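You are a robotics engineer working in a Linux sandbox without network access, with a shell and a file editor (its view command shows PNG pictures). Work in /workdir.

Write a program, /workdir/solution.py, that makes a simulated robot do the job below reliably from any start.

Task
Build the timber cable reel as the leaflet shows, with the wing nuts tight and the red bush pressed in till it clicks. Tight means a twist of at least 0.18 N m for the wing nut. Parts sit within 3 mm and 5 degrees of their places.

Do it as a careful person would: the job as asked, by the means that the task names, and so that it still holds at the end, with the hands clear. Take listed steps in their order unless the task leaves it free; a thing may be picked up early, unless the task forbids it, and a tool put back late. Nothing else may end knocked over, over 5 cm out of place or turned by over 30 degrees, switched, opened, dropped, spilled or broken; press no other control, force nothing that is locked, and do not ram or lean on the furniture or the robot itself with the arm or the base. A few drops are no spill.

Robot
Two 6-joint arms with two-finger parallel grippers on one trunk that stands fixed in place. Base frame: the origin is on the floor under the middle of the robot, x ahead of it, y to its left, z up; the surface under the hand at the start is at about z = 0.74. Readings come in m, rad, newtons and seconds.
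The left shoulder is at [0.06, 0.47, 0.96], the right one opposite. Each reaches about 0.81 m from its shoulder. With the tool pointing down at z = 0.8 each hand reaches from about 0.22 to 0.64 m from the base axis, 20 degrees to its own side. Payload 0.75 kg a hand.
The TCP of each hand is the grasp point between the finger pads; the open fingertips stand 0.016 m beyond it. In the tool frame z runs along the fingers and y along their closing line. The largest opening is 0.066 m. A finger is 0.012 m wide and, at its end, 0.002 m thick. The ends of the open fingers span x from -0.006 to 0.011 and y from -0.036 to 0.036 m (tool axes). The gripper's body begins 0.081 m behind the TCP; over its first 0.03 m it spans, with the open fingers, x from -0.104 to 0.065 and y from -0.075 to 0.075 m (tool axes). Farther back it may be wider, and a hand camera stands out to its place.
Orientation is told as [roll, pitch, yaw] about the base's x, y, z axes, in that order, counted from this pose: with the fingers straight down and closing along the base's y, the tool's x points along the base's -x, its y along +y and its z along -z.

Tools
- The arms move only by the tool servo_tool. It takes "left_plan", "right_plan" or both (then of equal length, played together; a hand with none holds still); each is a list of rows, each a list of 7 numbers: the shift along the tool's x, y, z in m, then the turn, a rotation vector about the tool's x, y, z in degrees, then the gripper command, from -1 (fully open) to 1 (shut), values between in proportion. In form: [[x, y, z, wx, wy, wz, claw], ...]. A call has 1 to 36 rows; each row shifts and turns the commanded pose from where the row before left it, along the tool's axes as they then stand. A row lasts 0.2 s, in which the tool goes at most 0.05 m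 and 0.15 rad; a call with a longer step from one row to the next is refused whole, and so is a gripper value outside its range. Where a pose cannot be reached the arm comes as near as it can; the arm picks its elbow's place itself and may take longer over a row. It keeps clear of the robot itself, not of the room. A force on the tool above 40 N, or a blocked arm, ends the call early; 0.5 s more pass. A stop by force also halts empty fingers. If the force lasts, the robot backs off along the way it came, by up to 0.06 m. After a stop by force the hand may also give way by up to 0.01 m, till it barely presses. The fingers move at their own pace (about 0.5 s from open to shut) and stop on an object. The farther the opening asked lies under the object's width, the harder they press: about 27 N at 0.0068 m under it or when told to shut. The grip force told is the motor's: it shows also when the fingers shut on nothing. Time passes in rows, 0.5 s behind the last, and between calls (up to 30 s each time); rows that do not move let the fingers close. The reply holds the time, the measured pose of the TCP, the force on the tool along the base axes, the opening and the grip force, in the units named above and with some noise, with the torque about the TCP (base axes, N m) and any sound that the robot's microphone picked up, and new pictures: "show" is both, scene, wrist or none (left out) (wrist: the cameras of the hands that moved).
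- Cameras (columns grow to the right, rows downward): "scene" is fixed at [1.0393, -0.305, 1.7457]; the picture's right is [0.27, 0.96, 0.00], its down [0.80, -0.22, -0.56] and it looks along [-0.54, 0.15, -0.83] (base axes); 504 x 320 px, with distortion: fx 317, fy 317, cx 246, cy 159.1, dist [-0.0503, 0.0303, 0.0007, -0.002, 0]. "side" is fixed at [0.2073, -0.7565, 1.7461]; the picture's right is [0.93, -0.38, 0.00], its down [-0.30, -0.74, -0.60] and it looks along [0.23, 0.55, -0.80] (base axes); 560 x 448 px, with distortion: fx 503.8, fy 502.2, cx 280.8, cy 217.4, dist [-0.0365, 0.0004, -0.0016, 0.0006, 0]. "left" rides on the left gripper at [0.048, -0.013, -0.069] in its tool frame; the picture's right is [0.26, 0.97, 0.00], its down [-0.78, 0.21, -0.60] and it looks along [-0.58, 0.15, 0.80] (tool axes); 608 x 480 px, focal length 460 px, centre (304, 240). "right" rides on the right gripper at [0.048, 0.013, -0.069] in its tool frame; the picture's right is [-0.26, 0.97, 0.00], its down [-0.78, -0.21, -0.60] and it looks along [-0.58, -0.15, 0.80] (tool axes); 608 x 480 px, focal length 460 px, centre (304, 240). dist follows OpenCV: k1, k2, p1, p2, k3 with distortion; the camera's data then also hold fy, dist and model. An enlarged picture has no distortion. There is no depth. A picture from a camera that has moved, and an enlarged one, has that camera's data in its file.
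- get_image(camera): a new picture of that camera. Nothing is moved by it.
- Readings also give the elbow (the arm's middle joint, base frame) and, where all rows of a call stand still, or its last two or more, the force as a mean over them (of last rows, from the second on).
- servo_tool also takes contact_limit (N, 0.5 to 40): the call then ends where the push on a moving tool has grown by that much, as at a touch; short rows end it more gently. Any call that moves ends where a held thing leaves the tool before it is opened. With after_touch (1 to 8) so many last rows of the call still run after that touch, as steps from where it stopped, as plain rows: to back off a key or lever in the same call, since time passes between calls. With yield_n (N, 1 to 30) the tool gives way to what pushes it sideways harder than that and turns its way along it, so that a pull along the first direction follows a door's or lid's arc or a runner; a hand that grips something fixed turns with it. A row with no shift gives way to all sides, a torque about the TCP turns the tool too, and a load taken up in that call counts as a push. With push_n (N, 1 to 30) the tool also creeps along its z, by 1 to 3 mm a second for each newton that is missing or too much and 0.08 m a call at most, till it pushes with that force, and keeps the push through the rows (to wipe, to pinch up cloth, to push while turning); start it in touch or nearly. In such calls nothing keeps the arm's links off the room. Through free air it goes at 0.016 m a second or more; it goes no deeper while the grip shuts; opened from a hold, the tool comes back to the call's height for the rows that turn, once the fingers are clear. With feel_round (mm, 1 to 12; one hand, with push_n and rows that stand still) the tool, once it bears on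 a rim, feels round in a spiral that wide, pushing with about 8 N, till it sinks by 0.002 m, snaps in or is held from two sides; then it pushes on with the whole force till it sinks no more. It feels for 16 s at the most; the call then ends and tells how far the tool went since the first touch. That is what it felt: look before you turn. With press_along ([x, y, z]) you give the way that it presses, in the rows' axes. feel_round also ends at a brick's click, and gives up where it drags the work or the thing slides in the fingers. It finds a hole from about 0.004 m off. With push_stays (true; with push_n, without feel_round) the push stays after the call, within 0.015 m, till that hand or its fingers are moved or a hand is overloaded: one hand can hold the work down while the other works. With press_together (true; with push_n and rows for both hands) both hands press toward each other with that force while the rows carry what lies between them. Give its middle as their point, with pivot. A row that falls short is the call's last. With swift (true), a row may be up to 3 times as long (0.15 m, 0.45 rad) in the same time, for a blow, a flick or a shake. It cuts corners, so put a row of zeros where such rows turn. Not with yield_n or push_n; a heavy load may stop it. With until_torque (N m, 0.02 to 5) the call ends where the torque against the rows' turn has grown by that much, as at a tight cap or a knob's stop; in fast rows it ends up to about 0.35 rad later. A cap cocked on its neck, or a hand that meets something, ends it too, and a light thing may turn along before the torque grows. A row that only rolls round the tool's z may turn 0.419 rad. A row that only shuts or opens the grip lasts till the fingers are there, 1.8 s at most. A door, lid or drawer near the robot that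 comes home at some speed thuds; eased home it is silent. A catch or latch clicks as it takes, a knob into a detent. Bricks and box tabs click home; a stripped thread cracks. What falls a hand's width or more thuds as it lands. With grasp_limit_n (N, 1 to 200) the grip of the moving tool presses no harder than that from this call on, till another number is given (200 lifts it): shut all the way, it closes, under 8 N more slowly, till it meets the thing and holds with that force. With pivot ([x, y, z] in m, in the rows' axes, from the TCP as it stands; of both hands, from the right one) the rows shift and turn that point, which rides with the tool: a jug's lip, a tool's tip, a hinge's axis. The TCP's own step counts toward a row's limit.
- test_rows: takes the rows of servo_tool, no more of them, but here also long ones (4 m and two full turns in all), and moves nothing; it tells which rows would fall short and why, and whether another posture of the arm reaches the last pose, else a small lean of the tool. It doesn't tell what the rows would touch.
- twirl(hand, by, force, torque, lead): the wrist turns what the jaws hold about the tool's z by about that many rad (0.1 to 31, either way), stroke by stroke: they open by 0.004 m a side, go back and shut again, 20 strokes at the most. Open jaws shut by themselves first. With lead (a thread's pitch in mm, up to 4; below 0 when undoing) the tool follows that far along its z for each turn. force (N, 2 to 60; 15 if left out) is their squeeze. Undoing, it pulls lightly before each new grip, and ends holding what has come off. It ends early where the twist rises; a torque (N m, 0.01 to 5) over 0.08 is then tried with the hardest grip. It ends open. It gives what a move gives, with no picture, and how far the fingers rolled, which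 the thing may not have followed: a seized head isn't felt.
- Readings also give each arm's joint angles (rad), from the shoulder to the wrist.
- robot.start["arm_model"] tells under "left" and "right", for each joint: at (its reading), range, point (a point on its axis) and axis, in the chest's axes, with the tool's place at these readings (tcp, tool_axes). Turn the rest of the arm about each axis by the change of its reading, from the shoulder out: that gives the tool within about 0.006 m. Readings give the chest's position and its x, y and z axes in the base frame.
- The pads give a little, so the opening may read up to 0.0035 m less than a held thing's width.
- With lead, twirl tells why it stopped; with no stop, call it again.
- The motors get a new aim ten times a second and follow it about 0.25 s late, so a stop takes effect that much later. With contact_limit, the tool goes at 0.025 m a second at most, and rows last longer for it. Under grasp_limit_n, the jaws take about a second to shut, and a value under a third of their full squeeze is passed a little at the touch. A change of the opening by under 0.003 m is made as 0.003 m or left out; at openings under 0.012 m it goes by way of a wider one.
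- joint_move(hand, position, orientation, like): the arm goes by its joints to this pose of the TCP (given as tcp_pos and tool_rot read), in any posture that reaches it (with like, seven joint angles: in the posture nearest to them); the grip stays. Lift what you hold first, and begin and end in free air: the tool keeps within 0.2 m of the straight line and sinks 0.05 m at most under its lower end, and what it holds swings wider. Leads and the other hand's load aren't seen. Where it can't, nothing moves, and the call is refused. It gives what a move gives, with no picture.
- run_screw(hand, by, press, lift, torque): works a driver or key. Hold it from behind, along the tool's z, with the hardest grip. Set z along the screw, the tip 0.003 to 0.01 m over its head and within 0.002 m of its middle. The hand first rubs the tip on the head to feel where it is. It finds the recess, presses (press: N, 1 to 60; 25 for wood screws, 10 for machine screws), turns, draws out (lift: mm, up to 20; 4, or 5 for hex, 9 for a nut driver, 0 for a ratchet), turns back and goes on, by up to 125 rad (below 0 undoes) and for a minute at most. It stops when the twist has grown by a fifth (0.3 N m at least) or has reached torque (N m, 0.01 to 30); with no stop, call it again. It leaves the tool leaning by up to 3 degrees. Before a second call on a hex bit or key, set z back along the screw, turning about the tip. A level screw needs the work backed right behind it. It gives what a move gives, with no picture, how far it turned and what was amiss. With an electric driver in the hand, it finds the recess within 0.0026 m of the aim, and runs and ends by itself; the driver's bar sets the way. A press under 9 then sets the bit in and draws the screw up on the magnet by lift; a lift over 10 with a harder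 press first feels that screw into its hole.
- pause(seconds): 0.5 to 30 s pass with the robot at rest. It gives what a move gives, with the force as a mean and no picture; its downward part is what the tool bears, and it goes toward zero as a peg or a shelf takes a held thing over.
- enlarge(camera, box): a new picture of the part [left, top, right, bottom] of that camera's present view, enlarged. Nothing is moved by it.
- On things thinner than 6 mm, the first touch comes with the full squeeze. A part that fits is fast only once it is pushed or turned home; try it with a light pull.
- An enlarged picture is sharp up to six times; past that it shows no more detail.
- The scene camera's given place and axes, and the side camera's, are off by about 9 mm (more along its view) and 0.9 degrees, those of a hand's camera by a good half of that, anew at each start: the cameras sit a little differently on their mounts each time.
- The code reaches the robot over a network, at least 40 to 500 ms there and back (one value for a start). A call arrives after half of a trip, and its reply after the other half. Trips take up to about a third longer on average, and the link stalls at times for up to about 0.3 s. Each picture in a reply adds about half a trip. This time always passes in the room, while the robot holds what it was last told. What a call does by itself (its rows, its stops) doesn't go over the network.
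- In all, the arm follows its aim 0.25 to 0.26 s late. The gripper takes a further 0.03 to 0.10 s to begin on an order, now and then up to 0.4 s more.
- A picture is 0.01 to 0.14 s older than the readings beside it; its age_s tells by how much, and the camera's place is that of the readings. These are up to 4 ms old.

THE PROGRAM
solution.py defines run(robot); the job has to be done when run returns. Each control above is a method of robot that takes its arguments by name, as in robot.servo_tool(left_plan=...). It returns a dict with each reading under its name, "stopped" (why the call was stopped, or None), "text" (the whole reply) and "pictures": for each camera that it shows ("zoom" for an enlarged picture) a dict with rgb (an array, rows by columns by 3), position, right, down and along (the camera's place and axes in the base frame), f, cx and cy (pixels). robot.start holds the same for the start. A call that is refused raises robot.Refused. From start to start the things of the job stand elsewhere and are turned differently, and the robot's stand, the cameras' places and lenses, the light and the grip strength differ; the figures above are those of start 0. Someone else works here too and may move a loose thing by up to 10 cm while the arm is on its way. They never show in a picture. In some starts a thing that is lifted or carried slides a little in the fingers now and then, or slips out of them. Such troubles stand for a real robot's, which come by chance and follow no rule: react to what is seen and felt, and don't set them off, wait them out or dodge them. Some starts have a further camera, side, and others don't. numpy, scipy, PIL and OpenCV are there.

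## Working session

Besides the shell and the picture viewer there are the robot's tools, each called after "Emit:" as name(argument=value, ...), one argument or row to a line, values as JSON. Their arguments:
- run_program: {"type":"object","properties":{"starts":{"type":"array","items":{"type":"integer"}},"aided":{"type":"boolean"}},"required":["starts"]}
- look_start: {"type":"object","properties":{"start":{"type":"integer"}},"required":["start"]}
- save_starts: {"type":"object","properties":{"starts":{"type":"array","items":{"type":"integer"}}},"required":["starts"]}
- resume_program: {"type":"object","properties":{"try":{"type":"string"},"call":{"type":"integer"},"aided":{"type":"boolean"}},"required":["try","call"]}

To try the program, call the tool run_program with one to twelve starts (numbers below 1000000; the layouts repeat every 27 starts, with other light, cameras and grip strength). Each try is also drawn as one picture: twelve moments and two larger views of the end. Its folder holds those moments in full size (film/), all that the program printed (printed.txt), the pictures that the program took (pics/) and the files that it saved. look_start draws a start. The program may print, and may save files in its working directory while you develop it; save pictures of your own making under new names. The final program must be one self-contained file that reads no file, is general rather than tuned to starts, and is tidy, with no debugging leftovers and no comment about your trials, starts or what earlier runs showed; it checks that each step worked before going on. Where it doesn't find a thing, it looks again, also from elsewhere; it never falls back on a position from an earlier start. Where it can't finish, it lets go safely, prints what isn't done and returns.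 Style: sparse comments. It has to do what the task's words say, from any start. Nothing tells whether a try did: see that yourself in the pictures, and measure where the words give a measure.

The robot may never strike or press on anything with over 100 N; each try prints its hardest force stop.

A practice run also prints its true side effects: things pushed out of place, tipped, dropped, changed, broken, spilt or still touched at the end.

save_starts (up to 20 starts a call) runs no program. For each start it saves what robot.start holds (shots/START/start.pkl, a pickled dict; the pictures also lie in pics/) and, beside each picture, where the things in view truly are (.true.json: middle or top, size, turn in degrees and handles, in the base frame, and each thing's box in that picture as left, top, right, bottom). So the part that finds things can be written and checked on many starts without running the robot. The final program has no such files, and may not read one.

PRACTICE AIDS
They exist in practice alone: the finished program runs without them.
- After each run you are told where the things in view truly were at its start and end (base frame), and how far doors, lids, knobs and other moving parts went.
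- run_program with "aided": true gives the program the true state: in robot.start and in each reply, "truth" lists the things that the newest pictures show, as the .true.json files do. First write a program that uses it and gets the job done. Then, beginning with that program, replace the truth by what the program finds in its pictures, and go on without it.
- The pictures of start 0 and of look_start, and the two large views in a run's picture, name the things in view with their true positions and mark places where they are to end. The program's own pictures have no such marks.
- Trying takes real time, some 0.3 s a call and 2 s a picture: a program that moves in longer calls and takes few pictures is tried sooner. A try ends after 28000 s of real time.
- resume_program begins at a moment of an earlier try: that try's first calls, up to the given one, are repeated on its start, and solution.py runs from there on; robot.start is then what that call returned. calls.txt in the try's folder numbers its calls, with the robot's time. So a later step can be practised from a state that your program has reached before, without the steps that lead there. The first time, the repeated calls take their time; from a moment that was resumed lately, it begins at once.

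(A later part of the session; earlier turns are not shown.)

Emit:
run_program(
  starts=[319,320,321,322,323,324,325,326,341,344],
)

```text
start 319: the program ran to its end; ended at 1906 s after 940 calls; force stops 0; side effects: none; picture: runs/039_start319/film.png
truly, at the start (base frame, m): lower flange middle [0.496, -0.094, 0.803], turned 96.0 degrees; spindle tube middle [0.611, -0.276, 0.797], turned -66.0 degrees; upper flange middle [0.403, -0.486, 0.756], turned 87.0 degrees; stave middle [0.485, 0.107, 0.796], turned -90.0 degrees; stave middle [0.485, 0.159, 0.796], turned -90.0 degrees; stave middle [0.485, 0.211, 0.796], turned -90.0 degrees; stave middle [0.485, 0.263, 0.796], turned -90.0 degrees; stave middle [0.58, 0.107, 0.796], turned -90.0 degrees; stave middle [0.58, 0.159, 0.796], turned -90.0 degrees; stave middle [0.58, 0.211, 0.796], turned -90.0 degrees; stave middle [0.58, 0.263, 0.796], turned -90.0 degrees; thick washer middle [0.325, 0.095, 0.758], turned -90.0 degrees; thick washer middle [0.325, 0.155, 0.758], turned -90.0 degrees; thick washer middle [0.325, 0.215, 0.758], turned -90.0 degrees; thick washer middle [0.325, 0.275, 0.758], turned -90.0 degrees; wing nut middle [0.504, 0.384, 0.748], turned 53.0 degrees
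truly, at the end (base frame, m): lower flange middle [0.353, -0.215, 0.803], turned 89.0 degrees; spindle tube middle [0.352, -0.215, 0.804], turned -74.0 degrees; upper flange middle [0.352, -0.215, 0.854], turned 89.0 degrees; stave middle [0.323, -0.281, 0.797], turned -114.0 degrees; stave middle [0.378, -0.283, 0.797], turned -69.0 degrees; stave middle [0.42, -0.189, 0.797], turned 21.0 degrees; stave middle [0.327, -0.148, 0.797], turned 111.0 degrees; stave middle [0.418, -0.245, 0.797], turned -24.0 degrees; stave middle [0.382, -0.149, 0.797], turned 66.0 degrees; stave middle [0.287, -0.185, 0.797], turned 156.0 degrees; stave middle [0.285, -0.241, 0.797], turned -159.0 degrees; thick washer middle [0.392, -0.255, 0.856], turned -112.0 degrees; thick washer middle [0.394, -0.176, 0.856], turned -84.0 degrees; thick washer middle [0.314, -0.175, 0.856], turned -51.0 degrees; thick washer middle [0.312, -0.254, 0.856], turned -36.0 degrees; wing nut middle [0.314, -0.175, 0.868], turned -30.0 degrees
Setback: the stave slipped out of the fingers.
Setback: the stave slipped out of the fingers.
Setback: the stave was lost from sight.
Setback: the washer slipped out of the fingers.
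A wing nut is tight at 0.28 N m.
A wing nut is tight at 0.28 N m.
A wing nut is tight at 0.28 N m.
Setback: the reel was lost from sight.
A wing nut is tight at 0.29 N m.
The reel is built.
built 19 calls 940 pics 200 cpu 118 clock 1905.8

start 320: the program ran to its end; ended at 1926 s after 974 calls; force stops 0; side effects: none; picture: runs/039_start320/film.png
truly, at the start (base frame, m): lower flange middle [0.417, -0.102, 0.803], turned -92.0 degrees; spindle tube middle [0.579, -0.219, 0.797], turned -90.0 degrees; upper flange middle [0.4, -0.438, 0.756], turned -80.0 degrees; stave middle [0.435, 0.107, 0.796], turned -90.0 degrees; stave middle [0.435, 0.159, 0.796], turned -90.0 degrees; stave middle [0.435, 0.211, 0.796], turned -90.0 degrees; stave middle [0.435, 0.263, 0.796], turned -90.0 degrees; stave middle [0.53, 0.107, 0.796], turned -90.0 degrees; stave middle [0.53, 0.159, 0.796], turned -90.0 degrees; stave middle [0.53, 0.211, 0.796], turned -90.0 degrees; stave middle [0.53, 0.263, 0.796], turned -90.0 degrees; thick washer middle [0.275, 0.095, 0.758], turned -90.0 degrees; thick washer middle [0.275, 0.155, 0.758], turned -90.0 degrees; thick washer middle [0.275, 0.215, 0.758], turned -90.0 degrees; thick washer middle [0.275, 0.275, 0.758], turned -90.0 degrees; wing nut middle [0.703, 0.187, 0.748], turned 10.0 degrees
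truly, at the end (base frame, m): lower flange middle [0.375, -0.191, 0.803], turned -86.0 degrees; spindle tube middle [0.375, -0.19, 0.804], turned -80.0 degrees; upper flange middle [0.374, -0.191, 0.854], turned -86.0 degrees; stave middle [0.353, -0.259, 0.797], turned -108.0 degrees; stave middle [0.407, -0.255, 0.797], turned -63.0 degrees; stave middle [0.44, -0.159, 0.797], turned 27.0 degrees; stave middle [0.343, -0.126, 0.797], turned 116.0 degrees; stave middle [0.443, -0.213, 0.797], turned -18.0 degrees; stave middle [0.398, -0.122, 0.797], turned 71.0 degrees; stave middle [0.307, -0.167, 0.797], turned 162.0 degrees; stave middle [0.31, -0.223, 0.797], turned -153.0 degrees; thick washer middle [0.417, -0.227, 0.856], turned -95.0 degrees; thick washer middle [0.411, -0.148, 0.856], turned -95.0 degrees; thick washer middle [0.332, -0.154, 0.856], turned -75.0 degrees; thick washer middle [0.338, -0.233, 0.856], turned -47.0 degrees; wing nut middle [0.339, -0.233, 0.868], turned 119.0 degrees
Setback: the stave slipped out of the fingers.
A wing nut is tight at 0.28 N m.
A wing nut is tight at 0.24 N m.
A wing nut is tight at 0.30 N m.
Setback: the fingers missed the wing nut.
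Setback: the fingers missed the wing nut.
Setback: the wing nut was lost from sight.
Setback: the wing nut slipped out of the fingers.
A wing nut is tight at 0.30 N m.
The reel is built.
built 19 calls 974 pics 200 cpu 172 clock 1926.5

start 321: the program ran to its end; ended at 1901 s after 960 calls; force stops 0; side effects: none; picture: runs/039_start321/film.png
truly, at the start (base frame, m): lower flange middle [0.489, -0.077, 0.803], turned 79.0 degrees; spindle tube middle [0.596, -0.255, 0.797], turned -75.0 degrees; upper flange middle [0.435, -0.525, 0.756], turned -103.0 degrees; stave middle [0.485, 0.107, 0.796], turned -90.0 degrees; stave middle [0.485, 0.159, 0.796], turned -90.0 degrees; stave middle [0.485, 0.211, 0.796], turned -90.0 degrees; stave middle [0.485, 0.263, 0.796], turned -90.0 degrees; stave middle [0.58, 0.107, 0.796], turned -90.0 degrees; stave middle [0.58, 0.159, 0.796], turned -90.0 degrees; stave middle [0.58, 0.211, 0.796], turned -90.0 degrees; stave middle [0.58, 0.263, 0.796], turned -90.0 degrees; thick washer middle [0.325, 0.095, 0.758], turned -90.0 degrees; thick washer middle [0.325, 0.155, 0.758], turned -90.0 degrees; thick washer middle [0.325, 0.215, 0.758], turned -90.0 degrees; thick washer middle [0.325, 0.275, 0.758], turned -90.0 degrees; wing nut middle [0.414, 0.354, 0.748], turned -160.0 degrees
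truly, at the end (base frame, m): lower flange middle [0.392, -0.254, 0.803], turned 86.0 degrees; spindle tube middle [0.391, -0.254, 0.804], turned -79.0 degrees; upper flange middle [0.391, -0.254, 0.854], turned -95.0 degrees; stave middle [0.359, -0.318, 0.797], turned -117.0 degrees; stave middle [0.413, -0.323, 0.797], turned -72.0 degrees; stave middle [0.46, -0.232, 0.797], turned 18.0 degrees; stave middle [0.37, -0.185, 0.797], turned 108.0 degrees; stave middle [0.455, -0.288, 0.797], turned -27.0 degrees; stave middle [0.425, -0.19, 0.797], turned 63.0 degrees; stave middle [0.328, -0.22, 0.797], turned 153.0 degrees; stave middle [0.323, -0.277, 0.797], turned -162.0 degrees; thick washer middle [0.428, -0.297, 0.856], turned -103.0 degrees; thick washer middle [0.434, -0.218, 0.856], turned -102.0 degrees; thick washer middle [0.355, -0.212, 0.856], turned -103.0 degrees; thick washer middle [0.349, -0.291, 0.856], turned -103.0 degrees; wing nut middle [0.434, -0.218, 0.868], turned 98.0 degrees
Setback: the stave does not go in.
Setback: the washer was lost from sight.
A wing nut is tight at 0.24 N m.
A wing nut is tight at 0.26 N m.
A wing nut is tight at 0.28 N m.
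Setback: the fingers missed the wing nut.
Setback: the wing nut was lost from sight.
A wing nut is tight at 0.28 N m.
The reel is built.
built 19 calls 960 pics 201 cpu 130 clock 1900.8

start 322: the program ran to its end; ended at 1726 s after 879 calls; force stops 0; side effects: none; picture: runs/039_start322/film.png
truly, at the start (base frame, m): lower flange middle [0.505, 0.029, 0.803], turned -90.0 degrees; spindle tube middle [0.517, -0.128, 0.797], turned -77.0 degrees; upper flange middle [0.448, -0.378, 0.756], turned -26.0 degrees; stave middle [0.485, 0.207, 0.796], turned -90.0 degrees; stave middle [0.485, 0.259, 0.796], turned -90.0 degrees; stave middle [0.485, 0.311, 0.796], turned -90.0 degrees; stave middle [0.485, 0.363, 0.796], turned -90.0 degrees; stave middle [0.58, 0.207, 0.796], turned -90.0 degrees; stave middle [0.58, 0.259, 0.796], turned -90.0 degrees; stave middle [0.58, 0.311, 0.796], turned -90.0 degrees; stave middle [0.58, 0.363, 0.796], turned -90.0 degrees; thick washer middle [0.325, 0.195, 0.758], turned -90.0 degrees; thick washer middle [0.325, 0.255, 0.758], turned -90.0 degrees; thick washer middle [0.325, 0.315, 0.758], turned -90.0 degrees; thick washer middle [0.325, 0.375, 0.758], turned -90.0 degrees; wing nut middle [0.455, 0.454, 0.748], turned 59.0 degrees
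truly, at the end (base frame, m): lower flange middle [0.364, -0.156, 0.803], turned -90.0 degrees; spindle tube middle [0.364, -0.156, 0.804], turned -76.0 degrees; upper flange middle [0.365, -0.156, 0.854], turned 0.0 degrees; stave middle [0.336, -0.223, 0.797], turned -113.0 degrees; stave middle [0.392, -0.223, 0.797], turned -67.0 degrees; stave middle [0.431, -0.128, 0.797], turned 22.0 degrees; stave middle [0.337, -0.089, 0.797], turned 112.0 degrees; stave middle [0.431, -0.183, 0.797], turned -22.0 degrees; stave middle [0.392, -0.089, 0.797], turned 67.0 degrees; stave middle [0.298, -0.128, 0.797], turned 158.0 degrees; stave middle [0.298, -0.184, 0.797], turned -157.0 degrees; thick washer middle [0.404, -0.196, 0.856], turned -91.0 degrees; thick washer middle [0.404, -0.117, 0.856], turned -89.0 degrees; thick washer middle [0.324, -0.117, 0.856], turned -90.0 degrees; thick washer middle [0.324, -0.196, 0.856], turned -90.0 degrees; wing nut middle [0.325, -0.117, 0.868], turned -58.0 degrees
A wing nut is tight at 0.26 N m.
A wing nut is tight at 0.30 N m.
A wing nut is tight at 0.29 N m.
A wing nut is tight at 0.34 N m.
The reel is built.
built 19 calls 879 pics 183 cpu 103 clock 1725.8

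start 323: the program ran to its end; ended at 1892 s after 903 calls; force stops 1, the hardest at 40 N; side effects: none; picture: runs/039_start323/film.png
truly, at the start (base frame, m): lower flange middle [0.516, -0.08, 0.803], turned -87.0 degrees; spindle tube middle [0.602, -0.294, 0.797], turned -106.0 degrees; upper flange middle [0.595, -0.504, 0.756], turned -175.0 degrees; stave middle [0.485, 0.107, 0.796], turned -90.0 degrees; stave middle [0.485, 0.159, 0.796], turned -90.0 degrees; stave middle [0.485, 0.211, 0.796], turned -90.0 degrees; stave middle [0.485, 0.263, 0.796], turned -90.0 degrees; stave middle [0.58, 0.107, 0.796], turned -90.0 degrees; stave middle [0.58, 0.159, 0.796], turned -90.0 degrees; stave middle [0.58, 0.211, 0.796], turned -90.0 degrees; stave middle [0.58, 0.263, 0.796], turned -90.0 degrees; thick washer middle [0.325, 0.155, 0.758], turned -90.0 degrees; thick washer middle [0.325, 0.215, 0.758], turned -90.0 degrees; thick washer middle [0.325, 0.275, 0.758], turned -90.0 degrees; wing nut middle [0.3, -0.055, 0.748], turned 39.0 degrees; wing nut middle [0.419, 0.172, 0.748], turned -110.0 degrees
truly, at the end (base frame, m): lower flange middle [0.387, -0.196, 0.803], turned -91.0 degrees; spindle tube middle [0.387, -0.196, 0.804], turned -107.0 degrees; upper flange middle [0.387, -0.195, 0.854], turned 178.0 degrees; stave middle [0.358, -0.262, 0.797], turned -114.0 degrees; stave middle [0.413, -0.263, 0.797], turned -69.0 degrees; stave middle [0.454, -0.17, 0.797], turned 21.0 degrees; stave middle [0.361, -0.128, 0.797], turned 111.0 degrees; stave middle [0.453, -0.225, 0.797], turned -24.0 degrees; stave middle [0.417, -0.13, 0.797], turned 66.0 degrees; stave middle [0.321, -0.166, 0.797], turned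 156.0 degrees; stave middle [0.32, -0.222, 0.797], turned -159.0 degrees; thick washer middle [0.426, -0.236, 0.856], turned -99.0 degrees; thick washer middle [0.427, -0.157, 0.856], turned -95.0 degrees; thick washer middle [0.348, -0.156, 0.856], turned -99.0 degrees; thick washer middle [0.347, -0.234, 0.856], turned -102.0 degrees; wing nut middle [0.425, -0.236, 0.868], turned -59.0 degrees
Setback: the fingers missed the washer.
Setback: the washer was lost from sight.
A wing nut is tight at 0.23 N m.
A wing nut is tight at 0.28 N m.
A wing nut is tight at 0.25 N m.
A wing nut is tight at 0.28 N m.
The reel is built.
built 19 calls 903 pics 191 cpu 108 clock 1892.0

start 324: the program ran to its end; ended at 2006 s after 940 calls; force stops 0; side effects: none; picture: runs/039_start324/film.png
truly, at the start (base frame, m): lower flange middle [0.445, -0.088, 0.803], turned -9.0 degrees; spindle tube middle [0.594, -0.295, 0.797], turned -57.0 degrees; upper flange middle [0.575, -0.482, 0.756], turned -167.0 degrees; stave middle [0.485, 0.107, 0.796], turned -90.0 degrees; stave middle [0.485, 0.159, 0.796], turned -90.0 degrees; stave middle [0.485, 0.211, 0.796], turned -90.0 degrees; stave middle [0.485, 0.263, 0.796], turned -90.0 degrees; stave middle [0.58, 0.107, 0.796], turned -90.0 degrees; stave middle [0.58, 0.159, 0.796], turned -90.0 degrees; stave middle [0.58, 0.211, 0.796], turned -90.0 degrees; stave middle [0.58, 0.263, 0.796], turned -90.0 degrees; thick washer middle [0.325, 0.095, 0.758], turned -90.0 degrees; thick washer middle [0.325, 0.155, 0.758], turned -90.0 degrees; thick washer middle [0.325, 0.215, 0.758], turned -90.0 degrees; thick washer middle [0.325, 0.275, 0.758], turned -90.0 degrees; wing nut middle [0.301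, 0.355, 0.748], turned 60.0 degrees
truly, at the end (base frame, m): lower flange middle [0.392, -0.201, 0.803], turned 1.0 degrees; spindle tube middle [0.392, -0.2, 0.804], turned -54.0 degrees; upper flange middle [0.392, -0.2, 0.854], turned -179.0 degrees; stave middle [0.366, -0.267, 0.797], turned -112.0 degrees; stave middle [0.421, -0.267, 0.797], turned -67.0 degrees; stave middle [0.459, -0.172, 0.797], turned 23.0 degrees; stave middle [0.364, -0.134, 0.797], turned 113.0 degrees; stave middle [0.459, -0.228, 0.797], turned -22.0 degrees; stave middle [0.42, -0.134, 0.797], turned 68.0 degrees; stave middle [0.325, -0.174, 0.797], turned 158.0 degrees; stave middle [0.326, -0.229, 0.797], turned -157.0 degrees; thick washer middle [0.433, -0.239, 0.856], turned -98.0 degrees; thick washer middle [0.432, -0.16, 0.856], turned -97.0 degrees; thick washer middle [0.352, -0.162, 0.856], turned -96.0 degrees; thick washer middle [0.353, -0.24, 0.856], turned -97.0 degrees; wing nut middle [0.431, -0.16, 0.868], turned -61.0 degrees
A wing nut is tight at 0.28 N m.
A wing nut is tight at 0.29 N m.
A wing nut is tight at 0.29 N m.
A wing nut is tight at 0.28 N m.
The reel is built.
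built 19 calls 940 pics 195 cpu 107 clock 2005.8

start 325: the program ran to its end; ended at 1998 s after 915 calls; force stops 0; side effects: none; picture: runs/039_start325/film.png
truly, at the start (base frame, m): lower flange middle [0.362, -0.129, 0.803], turned 6.0 degrees; spindle tube middle [0.592, -0.309, 0.797], turned -75.0 degrees; upper flange middle [0.457, -0.491, 0.756], turned 14.0 degrees; stave middle [0.435, 0.057, 0.796], turned -90.0 degrees; stave middle [0.435, 0.109, 0.796], turned -90.0 degrees; stave middle [0.435, 0.161, 0.796], turned -90.0 degrees; stave middle [0.435, 0.213, 0.796], turned -90.0 degrees; stave middle [0.53, 0.057, 0.796], turned -90.0 degrees; stave middle [0.53, 0.109, 0.796], turned -90.0 degrees; stave middle [0.53, 0.161, 0.796], turned -90.0 degrees; stave middle [0.53, 0.213, 0.796], turned -90.0 degrees; thick washer middle [0.275, 0.045, 0.758], turned -90.0 degrees; thick washer middle [0.275, 0.105, 0.758], turned -90.0 degrees; thick washer middle [0.275, 0.165, 0.758], turned -90.0 degrees; thick washer middle [0.275, 0.225, 0.758], turned -90.0 degrees; wing nut middle [0.468, 0.292, 0.748], turned 108.0 degrees
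truly, at the end (base frame, m): lower flange middle [0.343, -0.166, 0.803], turned -5.0 degrees; spindle tube middle [0.343, -0.166, 0.804], turned -78.0 degrees; upper flange middle [0.343, -0.167, 0.854], turned -5.0 degrees; stave middle [0.31, -0.231, 0.797], turned -117.0 degrees; stave middle [0.365, -0.235, 0.797], turned -72.0 degrees; stave middle [0.412, -0.145, 0.797], turned 18.0 degrees; stave middle [0.322, -0.098, 0.797], turned 108.0 degrees; stave middle [0.408, -0.199, 0.797], turned -27.0 degrees; stave middle [0.377, -0.103, 0.797], turned 62.0 degrees; stave middle [0.279, -0.134, 0.797], turned 153.0 degrees; stave middle [0.275, -0.189, 0.797], turned -162.0 degrees; thick washer middle [0.38, -0.209, 0.856], turned -105.0 degrees; thick washer middle [0.386, -0.13, 0.856], turned -104.0 degrees; thick washer middle [0.308, -0.124, 0.856], turned -100.0 degrees; thick washer middle [0.301, -0.202, 0.856], turned -86.0 degrees; wing nut middle [0.379, -0.209, 0.868], turned 129.0 degrees
Setback: the wing nut was lost from sight.
Setback: the left hand does not reach there.
A wing nut is tight at 0.24 N m.
A wing nut is tight at 0.26 N m.
A wing nut is tight at 0.30 N m.
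Setback: no hand can move the wing nut.
Setback: no hand can move the wing nut.
Setback: the fingers missed the wing nut.
Setback: the left hand cannot go straight there.
Setback: the fingers missed the wing nut.
Setback: the wing nut has turned in the fingers.
Setback: there is no room to set the wing nut down.
Setback: there is no room to set the wing nut down.
Setback: there is no room to set the wing nut down.
Setback: there is no room to set the wing nut down.
Setback: there is no room to set the wing nut down.
Setback: the wing nut was lost from sight.
A wing nut is tight at 0.32 N m.
The reel is built.
built 19 calls 915 pics 207 cpu 177 clock 1997.5

start 326: the program ran to its end; ended at 1737 s after 887 calls; force stops 0; side effects: none; picture: runs/039_start326/film.png
truly, at the start (base frame, m): lower flange middle [0.457, -0.185, 0.803], turned -98.0 degrees; spindle tube middle [0.483, -0.374, 0.797], turned -107.0 degrees; upper flange middle [0.397, -0.571, 0.756], turned 63.0 degrees; stave middle [0.435, 0.007, 0.796], turned -90.0 degrees; stave middle [0.435, 0.059, 0.796], turned -90.0 degrees; stave middle [0.435, 0.111, 0.796], turned -90.0 degrees; stave middle [0.435, 0.163, 0.796], turned -90.0 degrees; stave middle [0.53, 0.007, 0.796], turned -90.0 degrees; stave middle [0.53, 0.059, 0.796], turned -90.0 degrees; stave middle [0.53, 0.111, 0.796], turned -90.0 degrees; stave middle [0.53, 0.163, 0.796], turned -90.0 degrees; thick washer middle [0.275, -0.005, 0.758], turned -90.0 degrees; thick washer middle [0.275, 0.055, 0.758], turned -90.0 degrees; thick washer middle [0.275, 0.115, 0.758], turned -90.0 degrees; thick washer middle [0.275, 0.175, 0.758], turned -90.0 degrees; wing nut middle [0.233, 0.238, 0.748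], turned 57.0 degrees
truly, at the end (base frame, m): lower flange middle [0.379, -0.25, 0.803], turned -102.0 degrees; spindle tube middle [0.379, -0.251, 0.804], turned -117.0 degrees; upper flange middle [0.379, -0.25, 0.854], turned 78.0 degrees; stave middle [0.339, -0.311, 0.797], turned -124.0 degrees; stave middle [0.393, -0.321, 0.797], turned -79.0 degrees; stave middle [0.45, -0.237, 0.797], turned 11.0 degrees; stave middle [0.367, -0.179, 0.797], turned 100.0 degrees; stave middle [0.439, -0.29, 0.797], turned -34.0 degrees; stave middle [0.42, -0.191, 0.797], turned 56.0 degrees; stave middle [0.319, -0.209, 0.797], turned 146.0 degrees; stave middle [0.308, -0.265, 0.797], turned -169.0 degrees; thick washer middle [0.41, -0.297, 0.856], turned -109.0 degrees; thick washer middle [0.426, -0.219, 0.856], turned -110.0 degrees; thick washer middle [0.348, -0.204, 0.856], turned -113.0 degrees; thick washer middle [0.332, -0.281, 0.856], turned -94.0 degrees; wing nut middle [0.425, -0.22, 0.868], turned -55.0 degrees
Setback: the stave slipped out of the fingers.
Setback: the stave slipped out of the fingers.
A wing nut is tight at 0.26 N m.
A wing nut is tight at 0.22 N m.
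A wing nut is tight at 0.23 N m.
A wing nut is tight at 0.26 N m.
The reel is built.
built 19 calls 887 pics 191 cpu 145 clock 1737.0

start 341: the program ran to its end; ended at 2200 s after 949 calls; force stops 0; side effects: none; picture: runs/039_start341/film.png
truly, at the start (base frame, m): lower flange middle [0.513, -0.205, 0.803], turned -92.0 degrees; spindle tube middle [0.54, -0.417, 0.797], turned -112.0 degrees; upper flange middle [0.521, -0.592, 0.756], turned 8.0 degrees; stave middle [0.485, 0.007, 0.796], turned -90.0 degrees; stave middle [0.485, 0.059, 0.796], turned -90.0 degrees; stave middle [0.485, 0.111, 0.796], turned -90.0 degrees; stave middle [0.485, 0.163, 0.796], turned -90.0 degrees; stave middle [0.58, 0.007, 0.796], turned -90.0 degrees; stave middle [0.58, 0.059, 0.796], turned -90.0 degrees; stave middle [0.58, 0.111, 0.796], turned -90.0 degrees; stave middle [0.58, 0.163, 0.796], turned -90.0 degrees; thick washer middle [0.325, -0.005, 0.758], turned -90.0 degrees; thick washer middle [0.325, 0.055, 0.758], turned -90.0 degrees; thick washer middle [0.325, 0.115, 0.758], turned -90.0 degrees; thick washer middle [0.325, 0.175, 0.758], turned -90.0 degrees; wing nut middle [0.484, -0.041, 0.748], turned 38.0 degrees
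truly, at the end (base frame, m): lower flange middle [0.461, -0.261, 0.803], turned -90.0 degrees; spindle tube middle [0.461, -0.26, 0.804], turned -109.0 degrees; upper flange middle [0.461, -0.261, 0.854], turned 0.0 degrees; stave middle [0.433, -0.327, 0.797], turned -113.0 degrees; stave middle [0.488, -0.327, 0.797], turned -68.0 degrees; stave middle [0.527, -0.232, 0.797], turned 23.0 degrees; stave middle [0.433, -0.194, 0.797], turned 113.0 degrees; stave middle [0.527, -0.288, 0.797], turned -23.0 degrees; stave middle [0.489, -0.194, 0.797], turned 67.0 degrees; stave middle [0.394, -0.232, 0.797], turned 157.0 degrees; stave middle [0.394, -0.287, 0.797], turned -158.0 degrees; thick washer middle [0.501, -0.3, 0.856], turned -100.0 degrees; thick washer middle [0.5, -0.221, 0.856], turned -73.0 degrees; thick washer middle [0.421, -0.221, 0.856], turned -14.0 degrees; thick washer middle [0.421, -0.3, 0.856], turned -79.0 degrees; wing nut middle [0.421, -0.221, 0.868], turned 116.0 degrees
Setback: the fingers missed the upper flange.
Setback: the fingers do not get round the upper flange.
Setback: the wing nut was lost from sight.
Setback: the fingers missed the wing nut.
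Setback: the wing nut was lost from sight.
A wing nut is tight at 0.21 N m.
A wing nut is tight at 0.28 N m.
A wing nut is tight at 0.28 N m.
A wing nut is tight at 0.33 N m.
The reel is built.
built 19 calls 949 pics 216 cpu 192 clock 2199.4

start 344: the program ran to its end; ended at 1972 s after 933 calls; force stops 0; side effects: none; picture: runs/039_start344/film.png
truly, at the start (base frame, m): lower flange middle [0.316, -0.107, 0.803], turned -8.0 degrees; spindle tube middle [0.499, -0.197, 0.797], turned -65.0 degrees; upper flange middle [0.401, -0.437, 0.756], turned -100.0 degrees; stave middle [0.385, 0.107, 0.796], turned -90.0 degrees; stave middle [0.385, 0.159, 0.796], turned -90.0 degrees; stave middle [0.385, 0.211, 0.796], turned -90.0 degrees; stave middle [0.385, 0.263, 0.796], turned -90.0 degrees; stave middle [0.48, 0.107, 0.796], turned -90.0 degrees; stave middle [0.48, 0.159, 0.796], turned -90.0 degrees; stave middle [0.48, 0.211, 0.796], turned -90.0 degrees; stave middle [0.48, 0.263, 0.796], turned -90.0 degrees; thick washer middle [0.225, 0.095, 0.758], turned -90.0 degrees; thick washer middle [0.225, 0.155, 0.758], turned -90.0 degrees; thick washer middle [0.225, 0.215, 0.758], turned -90.0 degrees; thick washer middle [0.225, 0.275, 0.758], turned -90.0 degrees; wing nut middle [0.588, 0.158, 0.748], turned -103.0 degrees
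truly, at the end (base frame, m): lower flange middle [0.308, -0.116, 0.803], turned -17.0 degrees; spindle tube middle [0.307, -0.116, 0.804], turned -81.0 degrees; upper flange middle [0.307, -0.116, 0.854], turned -108.0 degrees; stave middle [0.314, -0.187, 0.797], turned -85.0 degrees; stave middle [0.363, -0.162, 0.797], turned -40.0 degrees; stave middle [0.302, -0.043, 0.797], turned 94.0 degrees; stave middle [0.236, -0.122, 0.797], turned -175.0 degrees; stave middle [0.379, -0.109, 0.797], turned 5.0 degrees; stave middle [0.354, -0.061, 0.797], turned 50.0 degrees; stave middle [0.252, -0.069, 0.797], turned 140.0 degrees; stave middle [0.26, -0.17, 0.797], turned -130.0 degrees; thick washer middle [0.357, -0.09, 0.856], turned -115.0 degrees; thick washer middle [0.282, -0.066, 0.856], turned -110.0 degrees; wing nut middle [0.357, -0.089, 0.868], turned 101.0 degrees; wing nut middle [0.281, -0.066, 0.868], turned -33.0 degrees; wing nut middle [0.258, -0.142, 0.868], turned 130.0 degrees
A wing nut is tight at 0.30 N m.
A wing nut is tight at 0.28 N m.
A wing nut is tight at 0.30 N m.
A wing nut is tight at 0.27 N m.
The reel is built.
built 19 calls 933 pics 183 cpu 108 clock 1972.0
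```

```bash
cd /workdir; ls; ls keep; cat final.sh; wc -l src/*.py solution.py
```

```text
__pycache__
dev
final.sh
keep
mk.sh
mont.py
pics
runs
shots
solution.py
src
start0
top.py
v
027_start57
027_start58
027_start60
027_start61
027_start65
027_start67
027_start69
027_start70
027_start72
027_start74
028_start81
028_start82
028_start83
028_start86
028_start89
028_start90
028_start91
028_start93
028_start95
028_start98
029_start100
029_start102
029_start103
029_start104
029_start105
029_start106
029_start107
029_start108
029_start109
029_start125
030_start110
030_start111
030_start112
030_start113
030_start114
030_start115
030_start116
030_start117
030_start133
030_start152
031_start118
031_start119
031_start120
031_start121
031_start122
031_start123
031_start124
031_start126
031_start128
031_start179
032_start206
032_start233
032_start260
032_start287
036_start310
036_start311
036_start312
036_start313
036_start314
036_start315
036_start316
036_start317
036_start318
hev.pkl
hset_027.pkl
solution_035.py
solution_036.py
solution_039_clean.py
src_027
src_028
src_029
src_030
src_032
src_035
src_036
src_039
#!/bin/sh
cd /workdir; cat src/[a-w]_*.py src/z_run.py | grep -v -E '^\s*(if heard: )?(log|snap|rep)\(' > solution.py; python3 -m py_compile solution.py
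grep -n -E '\b(log|snap|rep)\(' solution.py
   123 src/a_math.py
   353 src/b_arm.py
   290 src/c_vision.py
   254 src/d_parts.py
   111 src/e_calib.py
   329 src/f_site.py
   486 src/g_hands.py
   240 src/h_survey.py
   505 src/i_job.py
    98 src/x_dev.py
    21 src/y_exp.py
     7 src/z_run.py
  2789 solution.py
  5606 total
```

```bash
cd /workdir/dev; cat ends.py; python3 ends.py 039; ls -la ../v/a.png v/a.png 2>/dev/null
```

```text
import cv2,numpy as np,sys,glob,os
ims=[]
for d in sorted(glob.glob('/workdir/runs/%s_start*'%sys.argv[1])):
    fs=sorted(glob.glob(d+'/pics/*_right.png'),key=lambda f:int(os.path.basename(f).split('_')[0]))
    im=cv2.imread(fs[-1])[0:330,94:514].copy()
    cv2.putText(im,d.split('start')[-1],(4,22),0,.8,(0,255,255),2); ims.append(im)
while len(ims)%4: ims.append(ims[0]*0)
cv2.imwrite('/workdir/v/a.png',np.vstack([np.hstack(ims[i:i+4]) for i in range(0,len(ims),4)]))
-rw-r--r-- 1 agent agent 1922248 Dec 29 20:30 ../v/a.png
```

View /workdir/v/a.png

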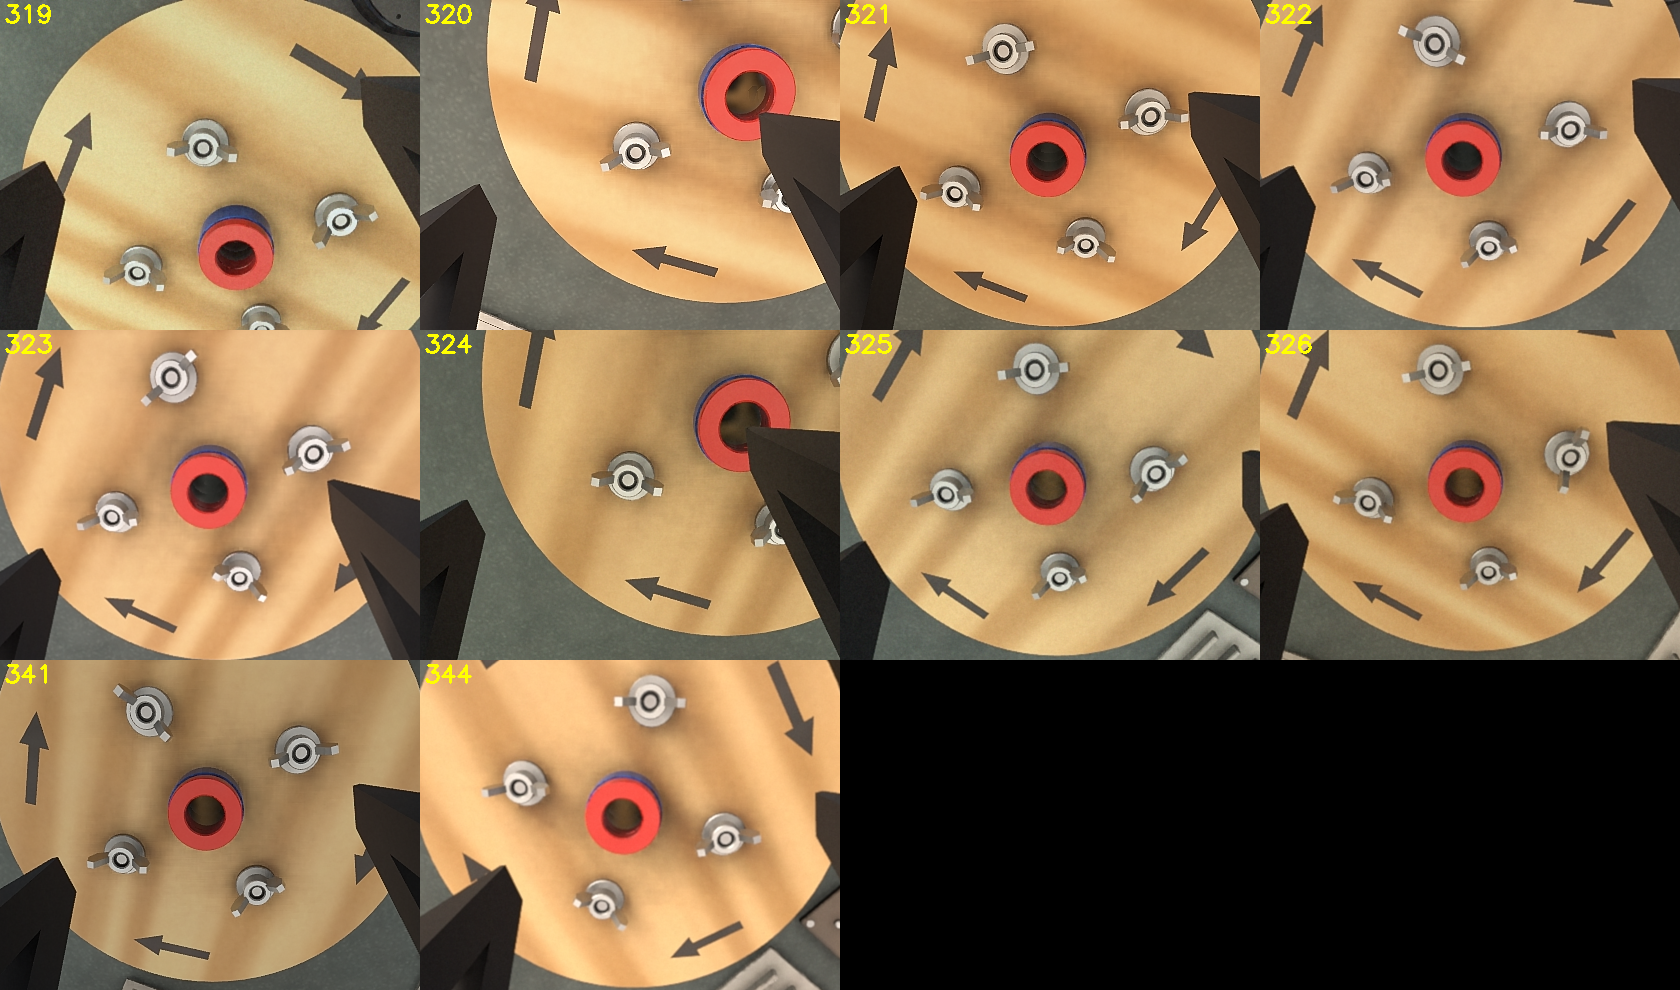

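```bash
cd /workdir; for d in runs/039_start*; do n=$(basename $d); mkdir -p keep/$n; cp $d/dbg.txt $d/printed.txt $d/calls.txt keep/$n/ 2>/dev/null; done; cat runs/039_start325/printed.txt
```

```text
Setback: the wing nut was lost from sight.
Setback: the left hand does not reach there.
A wing nut is tight at 0.24 N m.
A wing nut is tight at 0.26 N m.
A wing nut is tight at 0.30 N m.
Setback: no hand can move the wing nut.
Setback: no hand can move the wing nut.
Setback: the fingers missed the wing nut.
Setback: the left hand cannot go straight there.
Setback: the fingers missed the wing nut.
Setback: the wing nut has turned in the fingers.
Setback: there is no room to set the wing nut down.
Setback: there is no room to set the wing nut down.
Setback: there is no room to set the wing nut down.
Setback: there is no room to set the wing nut down.
Setback: there is no room to set the wing nut down.
Setback: the wing nut was lost from sight.
A wing nut is tight at 0.32 N m.
The reel is built.
built 19 calls 915 pics 207 cpu 177 clock 1997.5
```

```bash
cd /workdir; ls runs/039_start320 runs/039_start320/film | head -40; ./final.sh; cmp solution.py keep/solution_039_clean.py && echo same; awk 'length>130' solution.py | wc -l; grep -c '#' solution.py; grep -n '#' solution.py | head -100
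```

```text
runs/039_start320:
calls.txt
ck
dbg.txt
film
film.png
held.pkl
log.pkl
pics
printed.txt
snaps
snaps.pkl
solution.py

runs/039_start320/film:
00_0s.png
01_54s.png
02_101s.png
03_207s.png
04_323s.png
05_455s.png
06_701s.png
07_910s.png
08_1121s.png
09_1385s.png
10_1622s.png
11_1926s.png
1206:    bright = np.log((view.rgb.min(2) if kind.colour == 'steel' else view.rgb.max(2)).astype(np.float32) + 12)
1398:        r, g, b = np.moveaxis(np.log(blur(colours, 1.0) + 4), 2, 0)
same
3
23
23:# ---------------------------------------------------------------- poses
126:# ---------------------------------------------------------------- arms
130:# How far each joint gives under the arm's own weight and under a load, in rad per N m.
132:# Half the band in which friction holds each joint against its command, in rad, and what each N m adds to it.
136:# How far off a joint ends once it has been moved.
475:# ---------------------------------------------------------------- seeing
765:# ---------------------------------------------------------------- the hand
833:# ---------------------------------------------------------------- the parts (origins at their feet)
950:    # Leaning forward, the hand's camera sees the stave's foot.
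963:    # One that stands on its edge is taken from above and let go leaning, so that it falls flat.
982:    # Let go on the edge of its barrel, it falls upright.
989:    # A lying nut that is hard to get at is taken by the barrel's ends, or slantwise.
1019:# ---------------------------------------------------------------- calibration
1129:# ---------------------------------------------------------------- finding parts
1343:# ---------------------------------------------------------------- the bench and what stands on it
1458:# ---------------------------------------------------------------- handling
1463:# Costs and poses of a sweeping stave, from the place on the bench under the foot of its flat face.
1645:                # The flat pads square it up, so a slant seen across them is mostly an error of sight.
1798:        # Each time that there was no way, the hand is let a little closer to things.
1929:# ---------------------------------------------------------------- getting ready
2162:# ---------------------------------------------------------------- building
2172:# How far off the aim, in mm, a part is tried after each miss.
2542:            # What stands on a rod or has clicked home is not to be pulled at.
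```

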